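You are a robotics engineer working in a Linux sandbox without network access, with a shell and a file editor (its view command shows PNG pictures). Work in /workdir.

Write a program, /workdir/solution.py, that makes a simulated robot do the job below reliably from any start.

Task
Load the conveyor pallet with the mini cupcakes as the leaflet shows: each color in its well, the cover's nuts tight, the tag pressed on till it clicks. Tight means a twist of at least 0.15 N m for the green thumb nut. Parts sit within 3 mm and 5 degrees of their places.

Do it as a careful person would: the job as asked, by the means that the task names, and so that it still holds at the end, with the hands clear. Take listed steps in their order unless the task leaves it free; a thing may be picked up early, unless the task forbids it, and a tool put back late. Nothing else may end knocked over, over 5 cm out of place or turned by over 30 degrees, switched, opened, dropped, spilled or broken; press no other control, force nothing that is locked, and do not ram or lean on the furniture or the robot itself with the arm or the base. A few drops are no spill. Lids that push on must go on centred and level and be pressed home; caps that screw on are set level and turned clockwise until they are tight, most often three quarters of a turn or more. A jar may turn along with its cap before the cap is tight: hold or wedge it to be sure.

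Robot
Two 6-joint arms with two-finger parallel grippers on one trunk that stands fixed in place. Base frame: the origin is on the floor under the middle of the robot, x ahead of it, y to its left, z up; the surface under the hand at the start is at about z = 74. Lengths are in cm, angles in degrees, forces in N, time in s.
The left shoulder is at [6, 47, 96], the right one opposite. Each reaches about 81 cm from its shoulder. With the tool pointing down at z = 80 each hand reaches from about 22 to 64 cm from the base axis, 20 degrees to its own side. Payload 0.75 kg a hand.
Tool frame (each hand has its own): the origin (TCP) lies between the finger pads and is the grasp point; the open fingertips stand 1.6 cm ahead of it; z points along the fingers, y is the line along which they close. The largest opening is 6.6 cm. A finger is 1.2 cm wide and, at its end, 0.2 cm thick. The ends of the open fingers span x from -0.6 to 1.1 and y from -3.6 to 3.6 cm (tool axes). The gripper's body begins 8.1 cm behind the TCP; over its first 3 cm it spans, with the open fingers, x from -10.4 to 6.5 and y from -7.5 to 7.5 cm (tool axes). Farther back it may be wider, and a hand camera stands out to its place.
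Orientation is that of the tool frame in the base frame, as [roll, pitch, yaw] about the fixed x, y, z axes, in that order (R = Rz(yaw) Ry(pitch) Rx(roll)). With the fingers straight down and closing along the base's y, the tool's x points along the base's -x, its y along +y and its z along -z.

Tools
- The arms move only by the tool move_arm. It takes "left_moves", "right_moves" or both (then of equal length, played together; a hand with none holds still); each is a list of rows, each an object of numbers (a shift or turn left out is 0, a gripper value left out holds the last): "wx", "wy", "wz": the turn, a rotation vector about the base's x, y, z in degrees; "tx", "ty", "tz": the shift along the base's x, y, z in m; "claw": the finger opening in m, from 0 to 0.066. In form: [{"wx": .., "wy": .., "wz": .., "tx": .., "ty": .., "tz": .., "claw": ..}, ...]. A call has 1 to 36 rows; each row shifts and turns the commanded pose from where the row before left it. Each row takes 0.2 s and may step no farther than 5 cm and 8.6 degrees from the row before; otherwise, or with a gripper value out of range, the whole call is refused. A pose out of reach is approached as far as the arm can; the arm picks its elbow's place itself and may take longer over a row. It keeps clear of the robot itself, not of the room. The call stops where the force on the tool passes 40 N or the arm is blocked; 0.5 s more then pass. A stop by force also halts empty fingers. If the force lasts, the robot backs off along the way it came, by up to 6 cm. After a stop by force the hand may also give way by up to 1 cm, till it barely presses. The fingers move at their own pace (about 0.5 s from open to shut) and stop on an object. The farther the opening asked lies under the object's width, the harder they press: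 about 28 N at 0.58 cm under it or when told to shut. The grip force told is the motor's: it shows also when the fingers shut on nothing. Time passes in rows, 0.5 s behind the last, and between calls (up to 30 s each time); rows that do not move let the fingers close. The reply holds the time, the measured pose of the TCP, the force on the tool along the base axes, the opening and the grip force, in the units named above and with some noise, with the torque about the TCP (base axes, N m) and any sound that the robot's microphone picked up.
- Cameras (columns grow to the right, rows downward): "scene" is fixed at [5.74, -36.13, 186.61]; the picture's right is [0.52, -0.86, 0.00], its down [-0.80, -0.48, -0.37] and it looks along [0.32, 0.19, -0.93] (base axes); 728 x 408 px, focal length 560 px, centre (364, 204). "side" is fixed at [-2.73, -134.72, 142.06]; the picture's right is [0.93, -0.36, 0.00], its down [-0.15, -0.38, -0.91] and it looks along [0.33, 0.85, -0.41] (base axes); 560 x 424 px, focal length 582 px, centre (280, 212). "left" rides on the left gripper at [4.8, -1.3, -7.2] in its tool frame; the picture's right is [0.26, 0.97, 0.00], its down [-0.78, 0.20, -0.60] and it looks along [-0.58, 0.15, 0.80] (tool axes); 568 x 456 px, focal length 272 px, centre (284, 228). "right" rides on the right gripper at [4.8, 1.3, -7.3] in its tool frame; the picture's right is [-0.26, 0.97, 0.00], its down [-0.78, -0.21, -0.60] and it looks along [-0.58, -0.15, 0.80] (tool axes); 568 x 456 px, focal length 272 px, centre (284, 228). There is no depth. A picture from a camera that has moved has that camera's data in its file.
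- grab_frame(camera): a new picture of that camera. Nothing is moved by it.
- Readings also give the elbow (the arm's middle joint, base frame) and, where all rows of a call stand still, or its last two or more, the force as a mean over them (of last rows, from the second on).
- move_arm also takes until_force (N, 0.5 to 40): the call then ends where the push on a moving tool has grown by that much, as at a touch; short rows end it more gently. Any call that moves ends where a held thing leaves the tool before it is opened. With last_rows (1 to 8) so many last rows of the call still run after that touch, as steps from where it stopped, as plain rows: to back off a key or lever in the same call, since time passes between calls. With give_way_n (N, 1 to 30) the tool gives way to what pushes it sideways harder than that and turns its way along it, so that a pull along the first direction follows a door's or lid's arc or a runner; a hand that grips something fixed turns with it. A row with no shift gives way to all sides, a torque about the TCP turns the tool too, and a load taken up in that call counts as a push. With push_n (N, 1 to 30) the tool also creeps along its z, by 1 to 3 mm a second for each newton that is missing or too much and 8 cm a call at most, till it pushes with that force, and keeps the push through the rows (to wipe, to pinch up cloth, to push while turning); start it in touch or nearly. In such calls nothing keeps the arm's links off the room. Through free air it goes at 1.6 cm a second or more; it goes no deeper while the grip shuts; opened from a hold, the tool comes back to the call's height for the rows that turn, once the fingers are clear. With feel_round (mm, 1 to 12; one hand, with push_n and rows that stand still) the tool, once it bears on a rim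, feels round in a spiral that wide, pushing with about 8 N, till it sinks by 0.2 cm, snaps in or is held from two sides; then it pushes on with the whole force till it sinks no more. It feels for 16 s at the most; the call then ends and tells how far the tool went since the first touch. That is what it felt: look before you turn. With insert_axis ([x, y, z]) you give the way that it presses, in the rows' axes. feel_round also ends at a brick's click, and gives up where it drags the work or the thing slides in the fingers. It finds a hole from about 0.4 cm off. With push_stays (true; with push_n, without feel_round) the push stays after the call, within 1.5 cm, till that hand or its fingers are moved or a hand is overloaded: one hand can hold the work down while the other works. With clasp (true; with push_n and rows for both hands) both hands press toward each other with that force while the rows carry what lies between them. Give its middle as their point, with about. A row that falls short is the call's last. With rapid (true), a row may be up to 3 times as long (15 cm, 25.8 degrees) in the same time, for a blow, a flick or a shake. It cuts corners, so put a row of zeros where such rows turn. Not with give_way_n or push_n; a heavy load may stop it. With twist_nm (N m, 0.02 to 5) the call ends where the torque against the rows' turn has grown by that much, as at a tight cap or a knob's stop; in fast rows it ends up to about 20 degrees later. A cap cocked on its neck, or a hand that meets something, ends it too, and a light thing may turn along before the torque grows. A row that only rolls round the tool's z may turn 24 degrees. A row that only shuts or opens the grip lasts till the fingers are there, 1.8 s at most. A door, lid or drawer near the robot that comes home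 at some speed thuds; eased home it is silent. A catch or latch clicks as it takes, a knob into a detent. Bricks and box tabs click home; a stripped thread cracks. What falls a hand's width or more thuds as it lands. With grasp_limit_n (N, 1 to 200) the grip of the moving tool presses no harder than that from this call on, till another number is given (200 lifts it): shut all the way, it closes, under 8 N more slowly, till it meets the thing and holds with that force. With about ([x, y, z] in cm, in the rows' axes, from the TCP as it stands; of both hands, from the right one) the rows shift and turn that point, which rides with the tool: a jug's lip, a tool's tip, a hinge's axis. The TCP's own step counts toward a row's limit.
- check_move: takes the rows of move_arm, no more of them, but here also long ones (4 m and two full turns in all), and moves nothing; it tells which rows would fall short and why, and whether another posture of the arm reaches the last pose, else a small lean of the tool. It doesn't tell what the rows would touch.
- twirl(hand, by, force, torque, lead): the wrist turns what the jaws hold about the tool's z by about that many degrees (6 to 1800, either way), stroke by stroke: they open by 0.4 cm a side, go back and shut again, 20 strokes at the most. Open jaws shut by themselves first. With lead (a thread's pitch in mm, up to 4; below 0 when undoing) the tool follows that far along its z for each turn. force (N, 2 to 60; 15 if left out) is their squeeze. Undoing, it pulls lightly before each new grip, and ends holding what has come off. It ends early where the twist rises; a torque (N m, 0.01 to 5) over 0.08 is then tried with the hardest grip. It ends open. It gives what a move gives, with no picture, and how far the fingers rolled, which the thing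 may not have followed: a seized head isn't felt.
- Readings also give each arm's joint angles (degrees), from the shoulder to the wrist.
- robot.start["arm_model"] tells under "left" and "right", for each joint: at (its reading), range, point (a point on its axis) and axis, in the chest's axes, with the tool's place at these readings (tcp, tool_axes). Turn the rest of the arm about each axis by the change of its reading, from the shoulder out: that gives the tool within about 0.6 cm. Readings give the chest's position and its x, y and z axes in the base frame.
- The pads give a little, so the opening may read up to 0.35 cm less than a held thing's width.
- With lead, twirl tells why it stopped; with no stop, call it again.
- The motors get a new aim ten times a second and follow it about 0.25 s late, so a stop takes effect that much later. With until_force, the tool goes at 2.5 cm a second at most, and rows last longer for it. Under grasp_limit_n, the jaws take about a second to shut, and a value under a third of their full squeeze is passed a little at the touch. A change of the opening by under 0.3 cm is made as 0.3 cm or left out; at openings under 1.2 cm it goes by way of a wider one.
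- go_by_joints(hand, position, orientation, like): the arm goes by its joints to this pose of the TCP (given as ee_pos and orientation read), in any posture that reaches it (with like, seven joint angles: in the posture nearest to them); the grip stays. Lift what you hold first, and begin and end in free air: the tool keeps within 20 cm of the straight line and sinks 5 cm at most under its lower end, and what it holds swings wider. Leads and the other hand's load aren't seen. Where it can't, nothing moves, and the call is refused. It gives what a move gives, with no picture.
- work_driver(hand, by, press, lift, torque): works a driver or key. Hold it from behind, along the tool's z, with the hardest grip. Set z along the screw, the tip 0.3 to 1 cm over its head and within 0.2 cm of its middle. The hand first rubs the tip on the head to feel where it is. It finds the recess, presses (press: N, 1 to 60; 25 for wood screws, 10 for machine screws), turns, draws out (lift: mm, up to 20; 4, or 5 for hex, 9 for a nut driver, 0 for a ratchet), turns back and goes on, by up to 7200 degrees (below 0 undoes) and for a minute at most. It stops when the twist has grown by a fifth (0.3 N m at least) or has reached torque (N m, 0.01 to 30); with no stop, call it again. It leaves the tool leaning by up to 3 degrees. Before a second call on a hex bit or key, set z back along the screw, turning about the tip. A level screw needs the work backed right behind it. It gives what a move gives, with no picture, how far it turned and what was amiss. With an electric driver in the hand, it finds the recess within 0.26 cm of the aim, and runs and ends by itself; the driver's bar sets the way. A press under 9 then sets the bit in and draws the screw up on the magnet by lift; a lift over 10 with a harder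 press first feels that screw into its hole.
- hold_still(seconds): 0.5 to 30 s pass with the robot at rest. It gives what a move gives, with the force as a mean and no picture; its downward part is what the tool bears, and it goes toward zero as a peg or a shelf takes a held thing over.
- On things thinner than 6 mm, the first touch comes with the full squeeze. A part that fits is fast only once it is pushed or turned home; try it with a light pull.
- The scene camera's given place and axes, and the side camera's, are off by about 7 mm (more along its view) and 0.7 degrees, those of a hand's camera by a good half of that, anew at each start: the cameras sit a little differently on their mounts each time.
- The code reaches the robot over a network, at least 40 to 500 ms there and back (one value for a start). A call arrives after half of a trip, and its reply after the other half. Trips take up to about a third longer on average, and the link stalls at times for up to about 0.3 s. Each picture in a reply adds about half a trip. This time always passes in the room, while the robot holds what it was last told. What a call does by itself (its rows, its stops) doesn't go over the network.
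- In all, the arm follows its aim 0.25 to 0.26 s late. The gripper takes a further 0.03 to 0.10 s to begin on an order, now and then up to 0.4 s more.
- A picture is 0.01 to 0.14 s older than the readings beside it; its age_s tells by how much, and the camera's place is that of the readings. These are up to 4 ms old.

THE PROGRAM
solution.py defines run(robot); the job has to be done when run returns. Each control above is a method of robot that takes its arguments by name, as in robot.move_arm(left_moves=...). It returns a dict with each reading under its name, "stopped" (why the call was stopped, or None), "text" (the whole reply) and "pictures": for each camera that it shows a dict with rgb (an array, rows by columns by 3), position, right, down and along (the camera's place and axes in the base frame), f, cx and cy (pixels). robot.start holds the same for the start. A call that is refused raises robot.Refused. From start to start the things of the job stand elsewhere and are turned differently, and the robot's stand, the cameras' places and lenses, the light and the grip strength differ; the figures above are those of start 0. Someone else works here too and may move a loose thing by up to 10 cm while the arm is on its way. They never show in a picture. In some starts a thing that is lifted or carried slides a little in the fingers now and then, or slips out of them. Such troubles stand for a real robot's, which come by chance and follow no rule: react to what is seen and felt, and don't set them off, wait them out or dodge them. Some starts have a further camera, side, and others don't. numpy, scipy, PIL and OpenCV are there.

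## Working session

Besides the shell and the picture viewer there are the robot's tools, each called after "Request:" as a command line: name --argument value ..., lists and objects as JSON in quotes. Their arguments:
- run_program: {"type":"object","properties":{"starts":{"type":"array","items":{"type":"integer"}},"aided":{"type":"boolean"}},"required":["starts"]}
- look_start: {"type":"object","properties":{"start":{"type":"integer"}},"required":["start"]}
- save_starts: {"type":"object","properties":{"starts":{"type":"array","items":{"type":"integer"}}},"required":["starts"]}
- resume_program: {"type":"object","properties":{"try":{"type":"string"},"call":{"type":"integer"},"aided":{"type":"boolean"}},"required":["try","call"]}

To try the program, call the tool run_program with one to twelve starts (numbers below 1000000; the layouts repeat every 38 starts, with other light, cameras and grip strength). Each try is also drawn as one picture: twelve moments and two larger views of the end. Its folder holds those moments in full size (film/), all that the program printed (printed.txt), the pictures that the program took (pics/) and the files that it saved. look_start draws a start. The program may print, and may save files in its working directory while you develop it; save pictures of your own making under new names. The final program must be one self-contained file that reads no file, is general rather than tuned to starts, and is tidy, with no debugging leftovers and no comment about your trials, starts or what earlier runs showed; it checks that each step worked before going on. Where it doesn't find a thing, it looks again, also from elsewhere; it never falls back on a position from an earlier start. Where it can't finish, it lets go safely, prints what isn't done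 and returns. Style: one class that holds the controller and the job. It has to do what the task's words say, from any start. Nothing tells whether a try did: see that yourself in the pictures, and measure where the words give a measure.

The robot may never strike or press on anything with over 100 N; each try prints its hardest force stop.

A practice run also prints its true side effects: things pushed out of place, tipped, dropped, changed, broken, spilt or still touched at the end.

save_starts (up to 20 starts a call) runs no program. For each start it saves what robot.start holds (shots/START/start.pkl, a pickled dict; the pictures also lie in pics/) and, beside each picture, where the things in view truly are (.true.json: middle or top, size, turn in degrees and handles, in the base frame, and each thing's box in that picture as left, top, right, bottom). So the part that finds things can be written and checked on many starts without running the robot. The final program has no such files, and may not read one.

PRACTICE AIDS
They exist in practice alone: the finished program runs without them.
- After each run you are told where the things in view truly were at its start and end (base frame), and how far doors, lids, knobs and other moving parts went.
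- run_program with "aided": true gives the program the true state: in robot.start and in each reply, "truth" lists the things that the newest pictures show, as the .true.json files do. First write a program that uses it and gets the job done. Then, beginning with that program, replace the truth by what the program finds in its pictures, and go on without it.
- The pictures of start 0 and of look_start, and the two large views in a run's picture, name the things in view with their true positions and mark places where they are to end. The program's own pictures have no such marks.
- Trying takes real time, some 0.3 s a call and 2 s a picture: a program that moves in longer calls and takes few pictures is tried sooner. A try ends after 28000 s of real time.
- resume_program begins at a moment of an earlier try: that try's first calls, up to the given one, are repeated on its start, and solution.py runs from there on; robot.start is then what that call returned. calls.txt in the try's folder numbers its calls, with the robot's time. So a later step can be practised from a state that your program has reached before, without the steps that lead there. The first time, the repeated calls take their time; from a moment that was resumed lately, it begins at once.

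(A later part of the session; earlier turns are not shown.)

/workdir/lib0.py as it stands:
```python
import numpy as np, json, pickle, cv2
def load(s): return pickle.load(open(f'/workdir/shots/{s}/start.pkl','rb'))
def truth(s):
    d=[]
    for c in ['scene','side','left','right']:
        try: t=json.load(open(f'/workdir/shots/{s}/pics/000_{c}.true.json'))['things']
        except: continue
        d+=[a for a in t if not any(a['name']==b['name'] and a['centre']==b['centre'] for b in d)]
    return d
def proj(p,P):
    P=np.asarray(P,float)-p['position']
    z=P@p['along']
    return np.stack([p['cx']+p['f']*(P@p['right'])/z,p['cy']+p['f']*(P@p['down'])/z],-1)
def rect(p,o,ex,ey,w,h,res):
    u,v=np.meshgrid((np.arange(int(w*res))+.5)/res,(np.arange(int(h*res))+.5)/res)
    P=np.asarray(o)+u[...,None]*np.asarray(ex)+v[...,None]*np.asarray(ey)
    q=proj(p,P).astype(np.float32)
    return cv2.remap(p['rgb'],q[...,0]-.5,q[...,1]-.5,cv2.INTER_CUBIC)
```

```bash
cd /workdir && sed -n 371,520p runs/024_start26/log.txt | cut -c1-210
```

```text
== screw_on t525 green nut
== take t525 green nut left lean 0 cost 3.3
t530 travel<park<take right [  1.  -19.5 100. ] err [-0.04 -0.1   0.04] [ 0.2 -0.1  0.1] F [0.6, -2.0, -3.3] w 5.76 
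t534 travel<reach_for<take left [48.33 14.54 84.85] err [-0.18 -0.23  0.09] [-0.   0.1  0.1] F [0.3, 1.2, -0.6] w 3.87 
   #105 reach_for left green nut ok p1.00 l160 s0 true [48.2, 14.2, 74.8] tilt 0 off [0.05 0.29 0.  ]
t536 reach_for<take<fetch left [48.3  14.47 80.35] err [ 0.01 -0.02 -0.23] [0.1 0.3 0.1] F [-3.0, 2.0, -0.2] w 3.87 
   #106 reach_for left green nut ok p1.00 l200 s0 true [48.2, 14.2, 74.8] tilt 0 off [0.05 0.31 0.  ]
t539 reach_for<take<fetch left [48.3  14.48 75.85] err [ 0.03  0.09 -0.12] [ 0.1 -0.1 -0. ] F [-1.8, 1.2, -0.1] w 3.87 
   #107 reach_for left green nut ok p0.96 l270 s1 true [48.2, 14.2, 74.8] tilt 0 off [0.03 0.32 0.  ]
t541 settle<reach_for<take left [48.27 14.5  75.85] err [-0.12  0.12 -0.09] [ 0.3  0.3 -0. ] F [4.0, -2.3, -0.8] w 3.87 
t542 settle<reach_for<take left [48.27 14.5  75.85] err [ 0.08 -0.06  0.1 ] [-0.1 -0.  -0.1] F [4.2, -2.7, -2.0] w 3.87 
t544 settle<reach_for<take left [48.27 14.5  75.85] err [ 0.02 -0.02 -0.04] [-0.1 -0.  -0.1] F [3.1, -2.1, -1.4] w 3.87 
GRIP left nut 2.65 13.6
t548 take<fetch<screw_on left [48.17 14.52 78.91] err [-0.03  0.11  0.11] [ 0.2  0.1 -0. ] F [3.6, -3.7, -1.3] w 2.65 
   #108 watch left green nut ok p1.00 l156 s0 true [48.2, 14.1, 77.7] tilt 0 off [ 0.06  0.33 -0.02] rel [-0.04  0.06  1.94] tl 0.3
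t554 travel<hover<screw_on left [44.39  7.61 83.43] err [ 0.01 -0.05  0.02] [ 0.   0.1 -0. ] F [4.3, -3.7, 0.1] w 2.65 
   #109 watch left pallet ok p0.96 l767 s1 true [45.2, -6.4, 75.9] tilt 0 off [0.05 0.3  0.  ]
   #109 watch left green nut ok p1.00 l155 s0 true [44.3, 7.4, 82.4] tilt 0 off [ 0.13  0.2  -0.19] rel [-0.07  0.07  1.94] tl 0.2
t556 hover<screw_on<fill left [44.38  7.64 80.14] err [ 0.1  -0.03  0.04] [-0.1 -0.1  0. ] F [0.0, 0.8, -0.9] w 2.65 
   #110 watch left pallet ok p0.95 l776 s1 true [45.2, -6.4, 75.9] tilt 0 off [0.05 0.3  0.  ]
   #110 watch left green nut ok p1.00 l155 s0 true [44.3, 7.4, 79.1] tilt 0 off [ 0.08  0.23 -0.21] rel [-0.08  0.08  1.97] tl 0.4
t558 settle<hover<screw_on left [44.37  7.66 80.17] err [ 0.11 -0.04  0.17] [-0.2 -0.   0.1] F [1.7, -1.7, -1.1] w 2.65 
t560 settle<hover<screw_on left [44.37  7.66 80.17] err [ 0.08 -0.01  0.08] [-0.   0.   0.1] F [2.1, -0.5, -1.7] w 2.65 
t562 settle<hover<screw_on left [44.37  7.66 80.17] err [ 0.18 -0.09  0.06] [-0.3 -0.2 -0. ] F [-3.5, 4.1, -1.7] w 2.65 
t564 lower<screw_on<fill left [44.37  7.66 79.27] err [-0.07  0.06 -0.13] [0.  0.  0.1] F [6.2, -5.2, 0.6] w 2.6 
   #111 watch left pallet ok p0.98 l799 s1 true [45.1, -6.4, 75.9] tilt 0 off [0.15 0.3  0.  ]
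   #111 watch left green nut ok p1.00 l154 s1 true [44.4, 7.3, 78.4] tilt 0 off [ 0.15  0.19 -0.19] rel [-0.1   0.06  1.99] tl 0.3
   #112 screw_on left pallet ok p0.92 l767 s1 true [45.1, -6.4, 75.9] tilt 0 off [0.15 0.3  0.  ]
   #112 screw_on left green nut ok p1.00 l239 s2 true [44.4, 7.3, 78.4] tilt 0 off [ 0.12  0.25 -0.03] rel [-13.67   0.05   3.57] tl 0.4
t571 settle<screw_on<fill left [44.46  7.53 79.42] err [-0.12  0.11 -0.23] [ 0.2  0.2 -0.1] F [2.6, -3.1, -1.2] w 3.41 
t572 settle<screw_on<fill left [44.46  7.53 79.42] err [-0.01  0.04 -0.21] [ 0.  -0.1  0. ] F [-5.7, 6.3, 0.5] w 3.41 
t574 settle<screw_on<fill left [44.46  7.53 79.42] err [-0.01  0.01 -0.12] [-0.  -0.1  0. ] F [-4.8, 4.0, -0.1] w 3.41 
ROLL left (48, 4, 15) 0.14 w 2.68 lag 0.57 F [-2.5, 2.5, -0.4]
   #113 screw_on left pallet ok p0.99 l615 s3 true [45.1, -6.4, 75.9] tilt 0 off [0.15 0.3  0.  ]
   #113 screw_on left green nut ok p1.00 l255 s1 true [44.4, 7.3, 78.3] tilt 0 off [ 0.12  0.23 -0.02] rel [-13.66   0.05   3.48] tl 0.5
t592 settle<screw_on<fill left [44.46  7.53 79.33] err [ 0.18 -0.08  0.21] [-0.4 -0.6 -0.2] F [-4.4, 2.8, -1.5] w 3.38 
t594 settle<screw_on<fill left [44.46  7.53 79.33] err [-0.07  0.16  0.09] [0.4 0.2 0.1] F [7.5, -7.6, -1.6] w 3.38 
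t595 settle<screw_on<fill left [44.46  7.53 79.33] err [0.06 0.04 0.08] [0.2 0.  0.1] F [2.9, -2.0, -1.1] w 3.38 
ROLL left (48, 4, 15) 0.09 w 2.67 lag 0.16 F [-0.6, -0.9, 0.2]
   #114 screw_on left pallet ok p0.99 l626 s4 true [45.1, -6.4, 75.9] tilt 0 off [0.15 0.3  0.  ]
   #114 screw_on left green nut ok p1.00 l254 s1 true [44.4, 7.3, 78.3] tilt 0 off [ 0.11  0.22 -0.1 ] rel [-13.65   0.05   3.4 ] tl 0.6
t614 settle<screw_on<fill left [44.46  7.53 79.25] err [ 0.2  -0.1   0.17] [-0.3 -0.4 -0.2] F [-1.9, 2.6, -1.9] w 3.35 
t615 settle<screw_on<fill left [44.46  7.53 79.25] err [-0.12  0.11 -0.12] [0.2 0.3 0.1] F [0.5, -0.3, -0.9] w 3.35 
t617 settle<screw_on<fill left [44.46  7.53 79.25] err [-0.01  0.13 -0.07] [ 0.3  0.1 -0. ] F [2.9, -3.1, -1.6] w 3.35 
ROLL left (48, 4, 15) 0.08 w 2.61 lag 0.50 F [-1.7, 0.7, -0.2]
   #115 screw_on left pallet ok p0.99 l636 s3 true [45.1, -6.4, 75.9] tilt 0 off [0.15 0.3  0.  ]
   #115 screw_on left green nut ok p1.00 l247 s1 true [44.3, 7.3, 78.2] tilt 0 off [ 0.21  0.2  -0.09] rel [-13.64   0.05   3.31] tl 0.8
t636 settle<screw_on<fill left [44.46  7.53 79.16] err [-0.03  0.1  -0.23] [ 0.2 -0.  -0.1] F [5.5, -6.6, -0.7] w 3.41 
t637 settle<screw_on<fill left [44.46  7.53 79.16] err [ 0.08 -0.11  0.09] [-0.2 -0.1  0.3] F [1.0, -2.3, -1.2] w 3.41 
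t639 settle<screw_on<fill left [44.46  7.53 79.16] err [-0.1   0.08 -0.17] [ 0.2  0.2 -0.2] F [6.4, -6.1, -1.0] w 3.41 
ROLL left (48, 4, 15) 0.13 w 2.57 lag 0.41 F [-1.4, 1.5, 1.0]
   #116 screw_on left pallet ok p1.00 l617 s2 true [45.1, -6.4, 75.9] tilt 0 off [0.16 0.3  0.  ]
   #116 screw_on left green nut ok p1.00 l239 s1 true [44.3, 7.3, 78.2] tilt 0 off [ 0.2   0.19 -0.17] rel [-13.63   0.04   3.22] tl 1.0
t658 settle<screw_on<fill left [44.46  7.53 79.08] err [-0.08  0.06 -0.21] [-0.   0.2  0.1] F [2.8, -2.3, -1.8] w 3.38 
t659 settle<screw_on<fill left [44.46  7.53 79.08] err [ 0.13 -0.14  0.14] [-0.3 -0.2  0. ] F [-2.8, 2.8, -1.3] w 3.38 
t660 settle<screw_on<fill left [44.46  7.53 79.08] err [-0.03  0.05 -0.07] [0.1 0.1 0. ] F [3.4, -4.7, -1.7] w 3.38 
ROLL left (48, 4, 15) 0.09 w 2.67 lag 0.44 F [-5.3, 4.9, 0.1]
   #117 screw_on left pallet ok p0.99 l638 s3 true [45.1, -6.4, 75.9] tilt 0 off [0.16 0.3  0.  ]
   #117 screw_on left green nut ok p1.00 l254 s1 true [44.3, 7.3, 78.1] tilt 0 off [ 0.2   0.18 -0.14] rel [-13.62   0.04   3.15] tl 1.0
t679 settle<screw_on<fill left [44.47  7.52 79.01] err [ 0.11 -0.15  0.04] [-0.3 -0.3 -0.1] F [-4.0, 4.5, -1.4] w 3.35 
t681 settle<screw_on<fill left [44.47  7.52 79.01] err [-0.07  0.09  0.05] [ 0.3  0.3 -0.1] F [7.1, -7.4, -1.6] w 3.35 
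t682 settle<screw_on<fill left [44.47  7.52 79.01] err [-0.07  0.11 -0.12] [ 0.2  0.1 -0.1] F [5.0, -5.0, -1.0] w 3.35 
ROLL left (48, 4, 15) 0.05 w 2.69 lag 0.22 F [-3.4, 3.8, -0.5]
   #118 screw_on left pallet ok p0.99 l630 s2 true [45.1, -6.4, 75.9] tilt 0 off [0.16 0.3  0.  ]
   #118 screw_on left green nut ok p0.97 l253 s1 true [44.3, 7.3, 78.1] tilt 0 off [ 0.2   0.18 -0.2 ] rel [-13.62   0.03   3.09] tl 1.2
t702 settle<screw_on<fill left [44.47  7.52 78.95] err [0.01 0.   0.02] [ 0.1 -0.  -0.2] F [6.9, -7.5, -1.6] w 3.39 
ROLL left (48, 4, 15) 0.06 w 2.68 lag 0.20 F [4.2, -5.9, -0.8]
   #119 screw_on left pallet ok p0.99 l642 s2 true [45.1, -6.4, 75.9] tilt 0 off [0.16 0.29 0.  ]
   #119 screw_on left green nut ok p1.00 l254 s1 true [44.3, 7.3, 78.0] tilt 0 off [ 0.2   0.17 -0.17] rel [-13.62   0.03   3.02] tl 1.2
t720 settle<screw_on<fill left [44.47  7.52 78.88] err [-0.02  0.07 -0.09] [ 0.2  0.1 -0.2] F [6.1, -5.6, -1.9] w 3.38 
t721 settle<screw_on<fill left [44.47  7.52 78.88] err [0.04 0.   0.05] [0.1 0.1 0.1] F [-0.2, 1.0, -0.7] w 3.38 
ROLL left (48, 4, 15) 0.09 w 2.59 lag 0.37 F [4.6, -4.4, -0.1]
   #120 screw_on left pallet ok p1.00 l625 s2 true [45.1, -6.4, 75.9] tilt 0 off [0.17 0.29 0.  ]
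   #120 screw_on left green nut ok p1.00 l258 s1 true [44.3, 7.3, 78.0] tilt 0 off [ 0.19  0.16 -0.22] rel [-13.61   0.03   2.97] tl 1.4
t739 settle<screw_on<fill left [44.47  7.52 78.86] err [ 0.05  0.04 -0.16] [-0.1 -0.3  0. ] F [4.5, -3.9, -0.8] w 3.39 
t741 settle<screw_on<fill left [44.47  7.52 78.86] err [ 0.08 -0.07 -0.14] [-0.2 -0.2  0.1] F [-4.9, 4.4, -0.6] w 3.39 
t742 settle<screw_on<fill left [44.47  7.52 78.86] err [-0.03  0.05 -0.13] [0.2 0.2 0.1] F [4.0, -4.3, -0.3] w 3.39 
ROLL left (48, 4, 15) 0.09 w 2.68 lag 0.64 F [5.5, -5.2, 1.8]
   #121 screw_on left pallet ok p0.99 l632 s1 true [45.1, -6.4, 75.9] tilt 0 off [0.17 0.29 0.  ]
   #121 screw_on left green nut ok p1.00 l250 s1 true [44.3, 7.3, 77.9] tilt 0 off [ 0.19  0.16 -0.18] rel [-13.61   0.02   2.91] tl 1.4
t761 settle<screw_on<fill left [44.47  7.52 78.86] err [ 0.08 -0.04 -0.13] [-0.1 -0.2 -0.2] F [-1.7, 1.5, -0.7] w 3.38 
t762 settle<screw_on<fill left [44.47  7.52 78.86] err [ 0.09 -0.06  0.15] [ 0.1 -0.  -0.1] F [6.6, -6.8, -1.8] w 3.38 
t764 settle<screw_on<fill left [44.47  7.52 78.86] err [ 0.08 -0.04 -0.01] [-0.  -0.1  0.3] F [4.8, -5.1, -1.3] w 3.38 
ROLL left (48, 4, 15) 0.07 w 2.68 lag 0.51 F [-2.0, 2.4, 0.5]
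   #122 screw_on left pallet ok p0.99 l631 s1 true [45.1, -6.4, 75.9] tilt 0 off [0.17 0.29 0.  ]
   #122 screw_on left green nut ok p1.00 l237 s1 true [44.3, 7.3, 77.9] tilt 0 off [ 0.19  0.16 -0.24] rel [-13.6    0.02   2.85] tl 1.4
t782 settle<screw_on<fill left [44.47  7.52 78.86] err [ 0.12 -0.15  0.14] [-0.3 -0.3 -0.3] F [-2.7, 2.3, -0.6] w 3.38 
t783 settle<screw_on<fill left [44.47  7.52 78.86] err [-0.09 -0.03 -0.1 ] [0.1 0.3 0. ] F [1.5, -1.4, -1.0] w 3.38 
t785 settle<screw_on<fill left [44.47  7.52 78.86] err [-0.07  0.01  0.28] [-0. -0. -0.] F [9.1, -8.1, 0.8] w 3.37 
ROLL left (48, 4, 15) 0.13 w 2.68 lag 0.79 F [3.3, -3.8, -0.5]
   #123 screw_on left pallet ok p1.00 l631 s1 true [45.1, -6.4, 75.9] tilt 0 off [0.17 0.29 0.  ]
   #123 screw_on left green nut ok p1.00 l239 s1 true [44.3, 7.3, 77.8] tilt 0 off [ 0.19  0.15 -0.19] rel [-13.6    0.02   2.8 ] tl 1.4
t802 settle<screw_on<fill left [44.47  7.52 78.86] err [ 0.1  -0.05  0.25] [-0.1 -0.1  0.1] F [8.0, -8.0, -2.3] w 3.38 
t804 settle<screw_on<fill left [44.47  7.52 78.86] err [0.02 0.01 0.02] [0.1 0.  0.1] F [5.8, -6.6, -1.5] w 3.38 
ROLL left (48, 4, 15) 0.21 w 2.57 lag 0.56 F [5.4, -5.6, 0.0]
   #124 screw_on left pallet ok p0.99 l637 s1 true [45.1, -6.4, 75.9] tilt 0 off [0.17 0.29 0.  ]
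   #124 screw_on left green nut ok p1.00 l238 s1 true [44.4, 7.3, 77.8] tilt 0 off [ 0.1   0.15 -0.26] rel [-13.6    0.03   2.73] tl 1.4
t823 settle<screw_on<fill left [44.48  7.52 78.86] err [ 0.03 -0.01  0.11] [-0.2 -0.2 -0.2] F [6.1, -8.4, -1.3] w 3.38 
t824 settle<screw_on<fill left [44.48  7.52 78.86] err [ 0.02 -0.06  0.02] [-0.2  0.  -0. ] F [-2.7, 3.6, -1.3] w 3.38 
ROLL left (48, 1, 25) 0.34 w 2.64 lag 1.29 F [3.4, -2.8, 0.2]
t830 rise<screw_on<fill left [44.55  7.76 83.89] err [ 0.02 -0.09 -0.07] [0.  0.1 0.1] F [-2.0, 2.5, -0.7] w 3.94 
   #125 check_seat left pallet ok p1.00 l568 s2 true [45.1, -6.4, 75.9] tilt 0 off [0.17 0.29 0.  ]
   #125 check_seat left green nut ok p1.00 l187 s0 true [44.4, 7.3, 77.8] tilt 0 off [ 0.09  0.15 -0.34] rel [-13.59   0.03   2.65] tl 1.4
== FAILED screw_on RuntimeError("the green nut doesn't sit in its place")
== MISHAP the green nut doesn't sit in its place
== WITHDRAW
t833 rise<withdraw<withdraw left [44.49  7.91 87.99] err [ 0.02 -0.02 -0.04] [ 0.   0.2 -0. ] F [2.1, -2.0, -0.7] w 5.13 
t839 travel<park<withdraw left [  1.   19.5 100. ] err [-0.12  0.06  0.37] [-0.1  0.   0.2] F [1.2, 0.7, -2.8] w 5.13 
== survey t839
   #126 search scene pallet ok p1.00 l375 s0 true [45.1, -6.4, 75.9] tilt 0 off [0.17 0.29 0.  ]
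   #126 search scene leaflet ok p1.00 l250 s0 
   #126 search scene green nut ok p1.00 l32 s0 true [30.9, -18.8, 74.8] tilt 0 off [0.2  0.15 0.  ]
   #126 search scene orange tag ok p1.00 l30 s0 true [59.9, -25.9, 74.9] tilt 0 off [0.32 0.27 0.  ]
== screw_on t839 green nut
t845 travel<reach_for<screw_on left [44.48  7.51 88.16] err [-0.12  0.16  0.15] [-0.1  0.   0.1] F [8.4, -8.4, -0.6] w 3.89 
   #127 reach_for left green nut ok p1.00 l156 s1 true [44.4, 7.3, 77.8] tilt 0 off [ 0.09  0.15 -0.35] rel [-13.59   0.03   2.64] tl 1.4
t848 reach_for<screw_on<fill left [44.47  7.52 83.65] err [-0.06  0.14 -0.18] [0.2 0.2 0.2] F [6.3, -7.1, -0.2] w 3.89 
   #128 reach_for left green nut ok p1.00 l193 s1 true [44.4, 7.3, 77.8] tilt 0 off [ 0.09  0.15 -0.35] rel [-13.59   0.03   2.63] tl 1.3
t850 reach_for<screw_on<fill left [44.47  7.52 79.15] err [-0.03  0.13 -0.31] [0.1 0.1 0.1] F [-5.2, 6.2, 0.7] w 3.89 
   #129 reach_for left green nut ok p1.00 l261 s2 true [44.4, 7.3, 77.8] tilt 0 off [ 0.09  0.16 -0.33] rel [-13.6    0.03   2.66] tl 1.4
t852 settle<reach_for<screw_on left [44.47  7.53 79.17] err [-0.    0.08 -0.1 ] [-0.1 -0.  -0. ] F [-5.1, 5.9, -0.2] w 3.89 
t854 settle<reach_for<screw_on left [44.47  7.53 79.17] err [0.17 0.03 0.4 ] [ 0.1 -0.1  0.2] F [7.7, -7.4, -2.8] w 3.89 
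t855 settle<reach_for<screw_on left [44.47  7.53 79.17] err [-0.08  0.1  -0.22] [0.2 0.5 0. ] F [2.5, -2.5, 0.4] w 3.89 
   #130 screw_on left pallet ok p0.84 l824 s7 true [45.1, -6.4, 75.9] tilt 0 off [0.17 0.3  0.  ]
   #130 screw_on left green nut ok p1.00 l262 s1 true [44.4, 7.3, 77.8] tilt 0 off [ 0.13  0.19 -0.25] rel [-13.63   0.07   2.73] tl 1.4
t858 settle<screw_on<fill left [44.46  7.53 78.86] err [ 0.    0.05 -0.05] [0.1 0.1 0. ] F [-3.8, 4.4, -0.8] w 3.39 
ROLL left (48, 4, 15) 0.26 w 2.65 lag 0.76 F [-4.2, 4.6, 0.2]
   #131 screw_on left pallet ok p1.00 l612 s1 true [45.1, -6.4, 75.9] tilt 0 off [0.17 0.3  0.  ]
   #131 screw_on left green nut ok p0.97 l265 s1 true [44.4, 7.3, 77.8] tilt 0 off [ 0.12  0.19 -0.23] rel [-13.63   0.06   2.75] tl 1.4
t876 settle<screw_on<fill left [44.46  7.53 78.86] err [-0.12 -0.03 -0.06] [ 0.   0.1 -0.1] F [-1.7, 1.0, -1.0] w 3.45 
t878 settle<screw_on<fill left [44.46  7.53 78.86] err [ 0.04 -0.06 -0.01] [ 0.  -0.3 -0.2] F [5.5, -5.9, -1.3] w 3.45 
ROLL left (48, 4, 15) 0.07 w 2.26 lag 0.33 F [0.5, 2.3, 1.1]
   #132 screw_on left pallet ok p1.00 l602 s0 true [45.1, -6.4, 75.9] tilt 0 off [0.17 0.3  0.  ]
   #132 screw_on left green nut ok p1.00 l266 s0 true [44.4, 7.3, 77.8] tilt 0 off [ 0.12  0.18 -0.23] rel [-13.62   0.06   2.75] tl 1.4
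t896 settle<screw_on<fill left [44.47  7.53 78.86] err [-0.07 -0.04  0.04] [-0.1 -0.1  0.1] F [7.2, -6.8, -2.5] w 3.35 
t898 settle<screw_on<fill left [44.47  7.53 78.86] err [-0.04 -0.07  0.18] [ 0.  -0.1 -0. ] F [7.8, -7.8, -2.1] w 3.35 
t899 settle<screw_on<fill left [44.47  7.53 78.86] err [ 0.05 -0.03  0.09] [-0.   0.1 -0.2] F [5.1, -7.9, -1.3] w 3.35 
ROLL left (48, 4, 15) -0.01 w 2.27 lag 0.16 F [5.2, -2.6, 2.7]
   #133 screw_on left pallet ok p1.00 l607 s1 true [45.1, -6.4, 75.9] tilt 0 off [0.17 0.3  0.  ]
   #133 screw_on left green nut ok p1.00 l254 s0 true [44.4, 7.3, 77.8] tilt 0 off [ 0.11  0.18 -0.24] rel [-13.61   0.06   2.74] tl 1.4
t918 settle<screw_on<fill left [44.47  7.53 78.86] err [ 0.01  0.04 -0.2 ] [-0.1  0.1 -0.1] F [5.6, -6.0, -0.5] w 3.38 
t920 settle<screw_on<fill left [44.47  7.53 78.86] err [ 0.19 -0.12  0.04] [-0.3 -0.3  0. ] F [-2.6, 2.1, -1.7] w 3.38 
t922 settle<screw_on<fill left [44.47  7.53 78.86] err [ 0.01  0.07 -0.17] [0.1 0.  0. ] F [0.6, -1.4, -0.3] w 3.38 
ROLL left (48, 4, 15) 0.1 w 2.55 lag 0.44 F [-3.0, 5.3, -0.3]
   #134 screw_on left pallet ok p1.00 l604 s1 true [45.2, -6.4, 75.9] tilt 0 off [0.07 0.3  0.  ]
   #134 screw_on left green nut ok p1.00 l249 s0 true [44.5, 7.3, 77.8] tilt 0 off [ 0.01  0.17 -0.25] rel [-13.61   0.05   2.74] tl 1.4
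t940 settle<screw_on<fill left [44.47  7.53 78.86] err [-0.04 -0.09  0.05] [-0.  -0.   0.1] F [7.1, -7.2, -1.6] w 3.35 
t941 settle<screw_on<fill left [44.47  7.53 78.86] err [-0.01 -0.11  0.09] [-0.1 -0.   0. ] F [7.0, -8.1, -2.2] w 3.35 
t943 settle<screw_on<fill left [44.47  7.53 78.86] err [ 0.01 -0.11  0.09] [-0.1 -0.1 -0.1] F [3.7, -4.0, -2.1] w 3.35 
ROLL left (48, 4, 15) 0.12 w 2.47 lag 0.47 F [6.5, -4.2, 0.9]
```

```bash
cd /workdir && ls runs/024_start26 | head; cat runs/024_start26/printed.txt; grep "ROLL" runs/024_start12/log.txt | head -30; grep -h ROLL runs/021_start*/log.txt runs/022*/log.txt runs/023*/log.txt| head -70
```

```text
calls.txt
film
film.png
log.pkl
log.txt
pics
printed.txt
solution.py
At 830 s: the green nut doesn't sit in its place
At 1180 s: the green nut doesn't sit in its place
At 1323 s: the green nut doesn't sit in its place
Not done: green nut, green nut, orange tag
ROLL left (48, 4, 15) 0.11 w 2.68 lag 0.80 F [1.6, -1.7, 0.7]
ROLL left (48, 4, 15) 0.12 w 2.68 lag 0.53 F [0.2, -1.0, -0.3]
ROLL left (48, 4, 15) 0.11 w 2.65 lag 0.52 F [2.0, -3.9, 0.4]
ROLL left (48, 4, 15) 0.14 w 2.6 lag 0.38 F [-1.4, 2.5, 0.6]
ROLL left (48, 4, 15) 0.1 w 2.57 lag 0.42 F [-2.4, 3.9, -0.6]
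ROLL left (48, 4, 15) 0.12 w 2.6 lag 0.46 F [-2.5, 3.0, -0.1]
ROLL left (48, 4, 15) 0.06 w 2.65 lag 0.29 F [-3.8, 2.6, -0.4]
ROLL left (48, 4, 15) 0.06 w 2.68 lag 0.55 F [1.1, -1.1, -0.5]
ROLL left (48, 4, 15) 0.17 w 2.68 lag 0.54 F [1.1, -2.3, 0.1]
ROLL left (48, 4, 15) 0.11 w 2.68 lag 0.62 F [-2.6, 1.4, 0.0]
ROLL left (48, 4, 15) 0.16 w 2.63 lag 0.58 F [3.6, -3.5, 0.6]
ROLL left (48, 4, 15) 0.21 w 2.6 lag 0.80 F [0.8, -1.0, -0.1]
ROLL left (48, 4, 15) 0.22 w 2.57 lag 0.88 F [0.7, -1.6, -0.6]
ROLL left (48, 1, 25) 0.37 w 2.52 lag 1.31 F [0.8, -0.5, 2.3]
ROLL left (48, 4, 15) 0.2 w 2.55 lag 0.41 F [3.1, -3.8, 4.0]
ROLL left (48, 4, 15) 0.19 w 2.55 lag 0.29 F [3.4, -2.7, 3.4]
ROLL left (48, 4, 15) 0.22 w 2.65 lag 0.66 F [0.1, -0.6, 0.4]
ROLL left (48, 4, 15) 0.17 w 2.65 lag 0.57 F [-3.7, 0.6, -0.4]
ROLL left (48, 4, 15) 0.19 w 2.65 lag 0.41 F [0.5, -2.9, 0.7]
ROLL left (48, 4, 15) 0.17 w 2.65 lag 0.08 F [1.5, -4.5, -0.7]
ROLL left (48, 4, 15) 0.19 w 2.6 lag 0.34 F [0.6, 1.5, 2.3]
ROLL left (48, 4, 15) 0.22 w 2.65 lag 0.48 F [2.0, -4.9, -0.3]
ROLL left (48, 4, 15) 0.22 w 2.65 lag 0.62 F [-1.6, -0.6, 0.9]
ROLL left (48, 4, 15) 0.27 w 2.68 lag 0.51 F [-2.1, 1.6, -0.7]
ROLL left (48, 4, 15) 0.25 w 2.68 lag 0.81 F [1.6, -2.2, -0.1]
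ROLL left (48, 4, 15) 0.2 w 2.68 lag 0.68 F [-4.3, 3.5, 0.7]
ROLL left (48, 4, 15) 0.23 w 2.6 lag 0.60 F [-0.8, 2.6, 0.6]
ROLL left (48, 4, 15) 0.19 w 2.63 lag 0.39 F [-4.6, 4.8, 0.3]
ROLL left (48, 4, 15) 0.24 w 2.63 lag 0.77 F [-2.3, 3.5, -0.3]
ROLL left (48, 4, 15) 0.24 w 2.68 lag 0.63 F [0.4, -1.9, -0.7]
ROLL left (48, 4, 15) 0.12 w 2.58 lag 0.88 F [-2.0, 1.7, 0.2]
ROLL left (48, 4, 15) 0.15 w 2.6 lag 0.70 F [0.2, -2.3, 0.2]
ROLL left (48, 4, 15) 0.16 w 2.65 lag 0.93 F [3.0, -2.0, 1.5]
ROLL left (48, 4, 15) 0.09 w 2.69 lag 0.62 F [3.6, -3.4, 1.9]
ROLL left (48, 4, 15) 0.11 w 2.69 lag 0.74 F [2.8, -3.3, 1.9]
ROLL left (48, 4, 15) 0.14 w 2.65 lag 0.61 F [1.3, -1.0, -0.4]
ROLL left (48, 4, 15) 0.14 w 2.58 lag 0.93 F [0.2, -0.5, -0.3]
ROLL left (48, 4, 15) 0.17 w 2.58 lag 1.00 F [-0.1, -0.5, -0.8]
ROLL left (48, 4, 15) 0.13 w 2.58 lag 0.69 F [3.0, -2.4, 0.0]
ROLL left (48, 4, 15) 0.19 w 2.62 lag 0.95 F [-3.6, 3.1, 0.7]
ROLL left (48, 4, 15) 0.17 w 2.69 lag 1.04 F [3.0, -3.6, -0.3]
ROLL left (48, 4, 15) 0.32 w 2.62 lag 1.32 F [5.8, -4.9, 0.1]
ROLL left (48, 1, 25) 0.42 w 2.53 lag 1.34 F [3.5, -2.1, 2.2]
ROLL right (48, 4, 15) 0.08 w 2.69 lag 0.41 F [-0.4, 0.0, -0.2]
ROLL right (48, 4, 15) 0.11 w 2.6 lag 0.20 F [-4.0, -5.2, -1.1]
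ROLL right (48, 4, 15) 0.17 w 2.58 lag 0.23 F [-3.7, -4.1, -0.2]
ROLL right (48, 4, 15) 0.11 w 2.67 lag 0.33 F [-0.4, -2.0, 1.0]
ROLL right (48, 4, 15) 0.17 w 2.69 lag 0.30 F [-0.1, -0.1, -0.7]
ROLL right (48, 4, 15) 0.14 w 2.69 lag -0.10 F [1.7, 0.3, 0.3]
ROLL right (48, 4, 15) 0.11 w 2.58 lag -0.08 F [-4.6, -4.8, 0.0]
ROLL right (48, 4, 15) 0.06 w 2.67 lag -0.06 F [-0.6, -2.0, 0.1]
ROLL right (48, 4, 15) 0.04 w 2.69 lag -0.10 F [-1.5, -1.8, 0.1]
ROLL right (48, 4, 15) 0.05 w 2.65 lag -0.19 F [-0.6, -1.6, -0.1]
ROLL right (48, 4, 15) 0.08 w 2.6 lag -0.11 F [-2.0, -1.7, 0.4]
ROLL right (48, 4, 15) 0.27 w 2.62 lag -0.07 F [-3.5, -6.2, 2.9]
ROLL right (48, 1, 25) 0.42 w 2.65 lag 0.34 F [-4.3, -6.7, -1.6]
```

```bash
cd /workdir && grep -rh "heard" runs/*/printed.txt runs/*/log.txt 2>/dev/null | sort | uniq -c | sort -rn | head; grep -h "heard\|snap" runs/*/calls.txt | head; cat dry.py | head -80; cat dall.sh
```

```text
      1 TEXT clock: 292.4 | right_ee_pos: [43.36, -20.71, 76.73] | right_orientation: [-178.4, 0.9, -127.7] | right_ft_force: [-9.9, -6.7, 21.3] | right_moment: [0.0, 0.34, 0.07] | right_grip_width: 2.22 | right_grasp_force: 33.0 | heard: snap
"""kinematic dry run of the planner"""
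from d1 import *
from lib0 import load
import time,traceback
class Rob:
    class Refused(Exception): pass
class Dry(PalletLoader):
    def __init__(s,n,L=None):
        r=Rob(); r.start=load(n); super().__init__(r); s.reply=dict(r.start); s.ev=[]; s.L=L or layout(n); s.ims=[]; s.n=n; s.worst=9; s.tw=0; s.dist=0
        if not any(k=='leaflet' for k,c,p in s.L):
            P=[p for k,c,p in s.L if k=='pallet'][0]; far=max([P[0,3]+13]+[p[0,3]+4 for k,c,p in s.L if c and abs(p[1,3]-P[1,3])<24])
            s.L.append(('leaflet',None,pickle.load(open('leaflets.pkl','rb'))[n]))
    def search(s,c,parts):
        L=list(s.L)
        for p in parts:
            if p.base is None:
                i=next(i for i,e in enumerate(L) if e[0]==p.kind and e[1]==p.colour); p.base=L.pop(i)[2]
        return []
    def look(s,c,*t): return [True]*len(t)
    def resume_control(s,h): pass
    def holds(s,h,k): return True
    def grip(s,h,w,**o):
        t=o and min(s.things,key=lambda t:norm((s.pose(t)-s.pose(h))[:2,3])); s.reply[h+'_grip_width']=GRIPS[t.kind].width if t and t.kind in GRIPS else w
    def follow(s,paths,free=False,**o):
        for h,ps in paths.items():
            for p in ps:
                j=np.degrees(inverse(h,p))
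                if norm(wrist_of(p)-SHOULDER[h])>60.3 or abs(j[5])>172 or j[4]<5 or j[4]>125 or abs(j[3])>110: s.ev.append('UNREACH %s %s'%(h,j.round())); break
            if len(paths)==1:
                held=s.held_by(h); g=gaps(ps,hand_points(s.opening(h)),[o for o in s.obstacles() if norm((o[1]-ps[-1])[:2,3])>1.5 and norm((o[1]-ps[0])[:2,3])>1.5 and not(o[0]=='pallet' and s.opening(h)<2.5)]).min()
                if g<0: s.ev.append('HIT %s %.1f %s'%(h,g,[f.name for f in traceback.extract_stack()[-4:-1]]))
            s.arms[h].joints=inverse(h,ps[-1]); s.arms[h].parked=False
            if s.arms[h].push>15: s.clicked=True
        o=[apply(s.pose(h),hand_points(4)) for h in HANDS]; d=norm(o[0][:,None]-o[1],axis=2).min()
        if d<4: s.ev.append('HANDS %.1f'%d)
        return s.reply
    def roll(s,h,d,n,q):
        nut=min(s.things,key=lambda t:norm((s.pose(t)-s.pose(h))[:2,3])); nut.base[2,3]=max(3,nut.base[2,3]-.1); return .4 if nut.base[2,3]<3.01 else .1
    def take(s,p,plan):
        s.ev.append('%s%s:%s%d(%.1f)'%((p.colour or p.kind)[:2],'' if s.fin else '*',plan.hand[0].upper(),round(np.degrees(np.arccos(-plan.hold[2,2]))),plan.cost)); super().take(p,plan)
    fin=True
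    def put_aside(s,*a):
        s.fin=False; r=super().put_aside(*a); s.fin=True; return r
    def snap(s): s.ims.append(draw([(t.kind,t.colour,s.pose(t)) for t in s.things],str(s.n)))
    def slide(s,sh,ho):
        s.ev.append('SLIDE%s%s'%(sh[:2],[int(round(np.degrees(np.arccos(-p[2,2])))) for p in ho.values()])); super().slide(sh,ho); s.snap()
if __name__=='__main__':
    ims=[]
    for n in map(int,sys.argv[1:] or range(38)):
        t0=time.time(); d=Dry(n)
        import io,contextlib; f=io.StringIO()
        with contextlib.redirect_stdout(f): d.work()
        print(n,'%.0fs'%(time.time()-t0),' '.join(d.ev),'' if f.getvalue()=='The pallet is loaded.\n' else '\n    '+f.getvalue().replace('\n',' | ')[:300],flush=True); ims+=d.ims[:1]
    if ims: sheet(ims,5,'v/dry%s.png'%(sys.argv[1:] or [''])[0])
(python3 dry.py $(seq 0 18) > v/d0.txt &  python3 dry.py $(seq 19 37) > v/d1.txt; wait); cat v/d0.txt v/d1.txt | sed -E 's/\([0-5]\.[0-9]\)//g' | cut -c1-230
```

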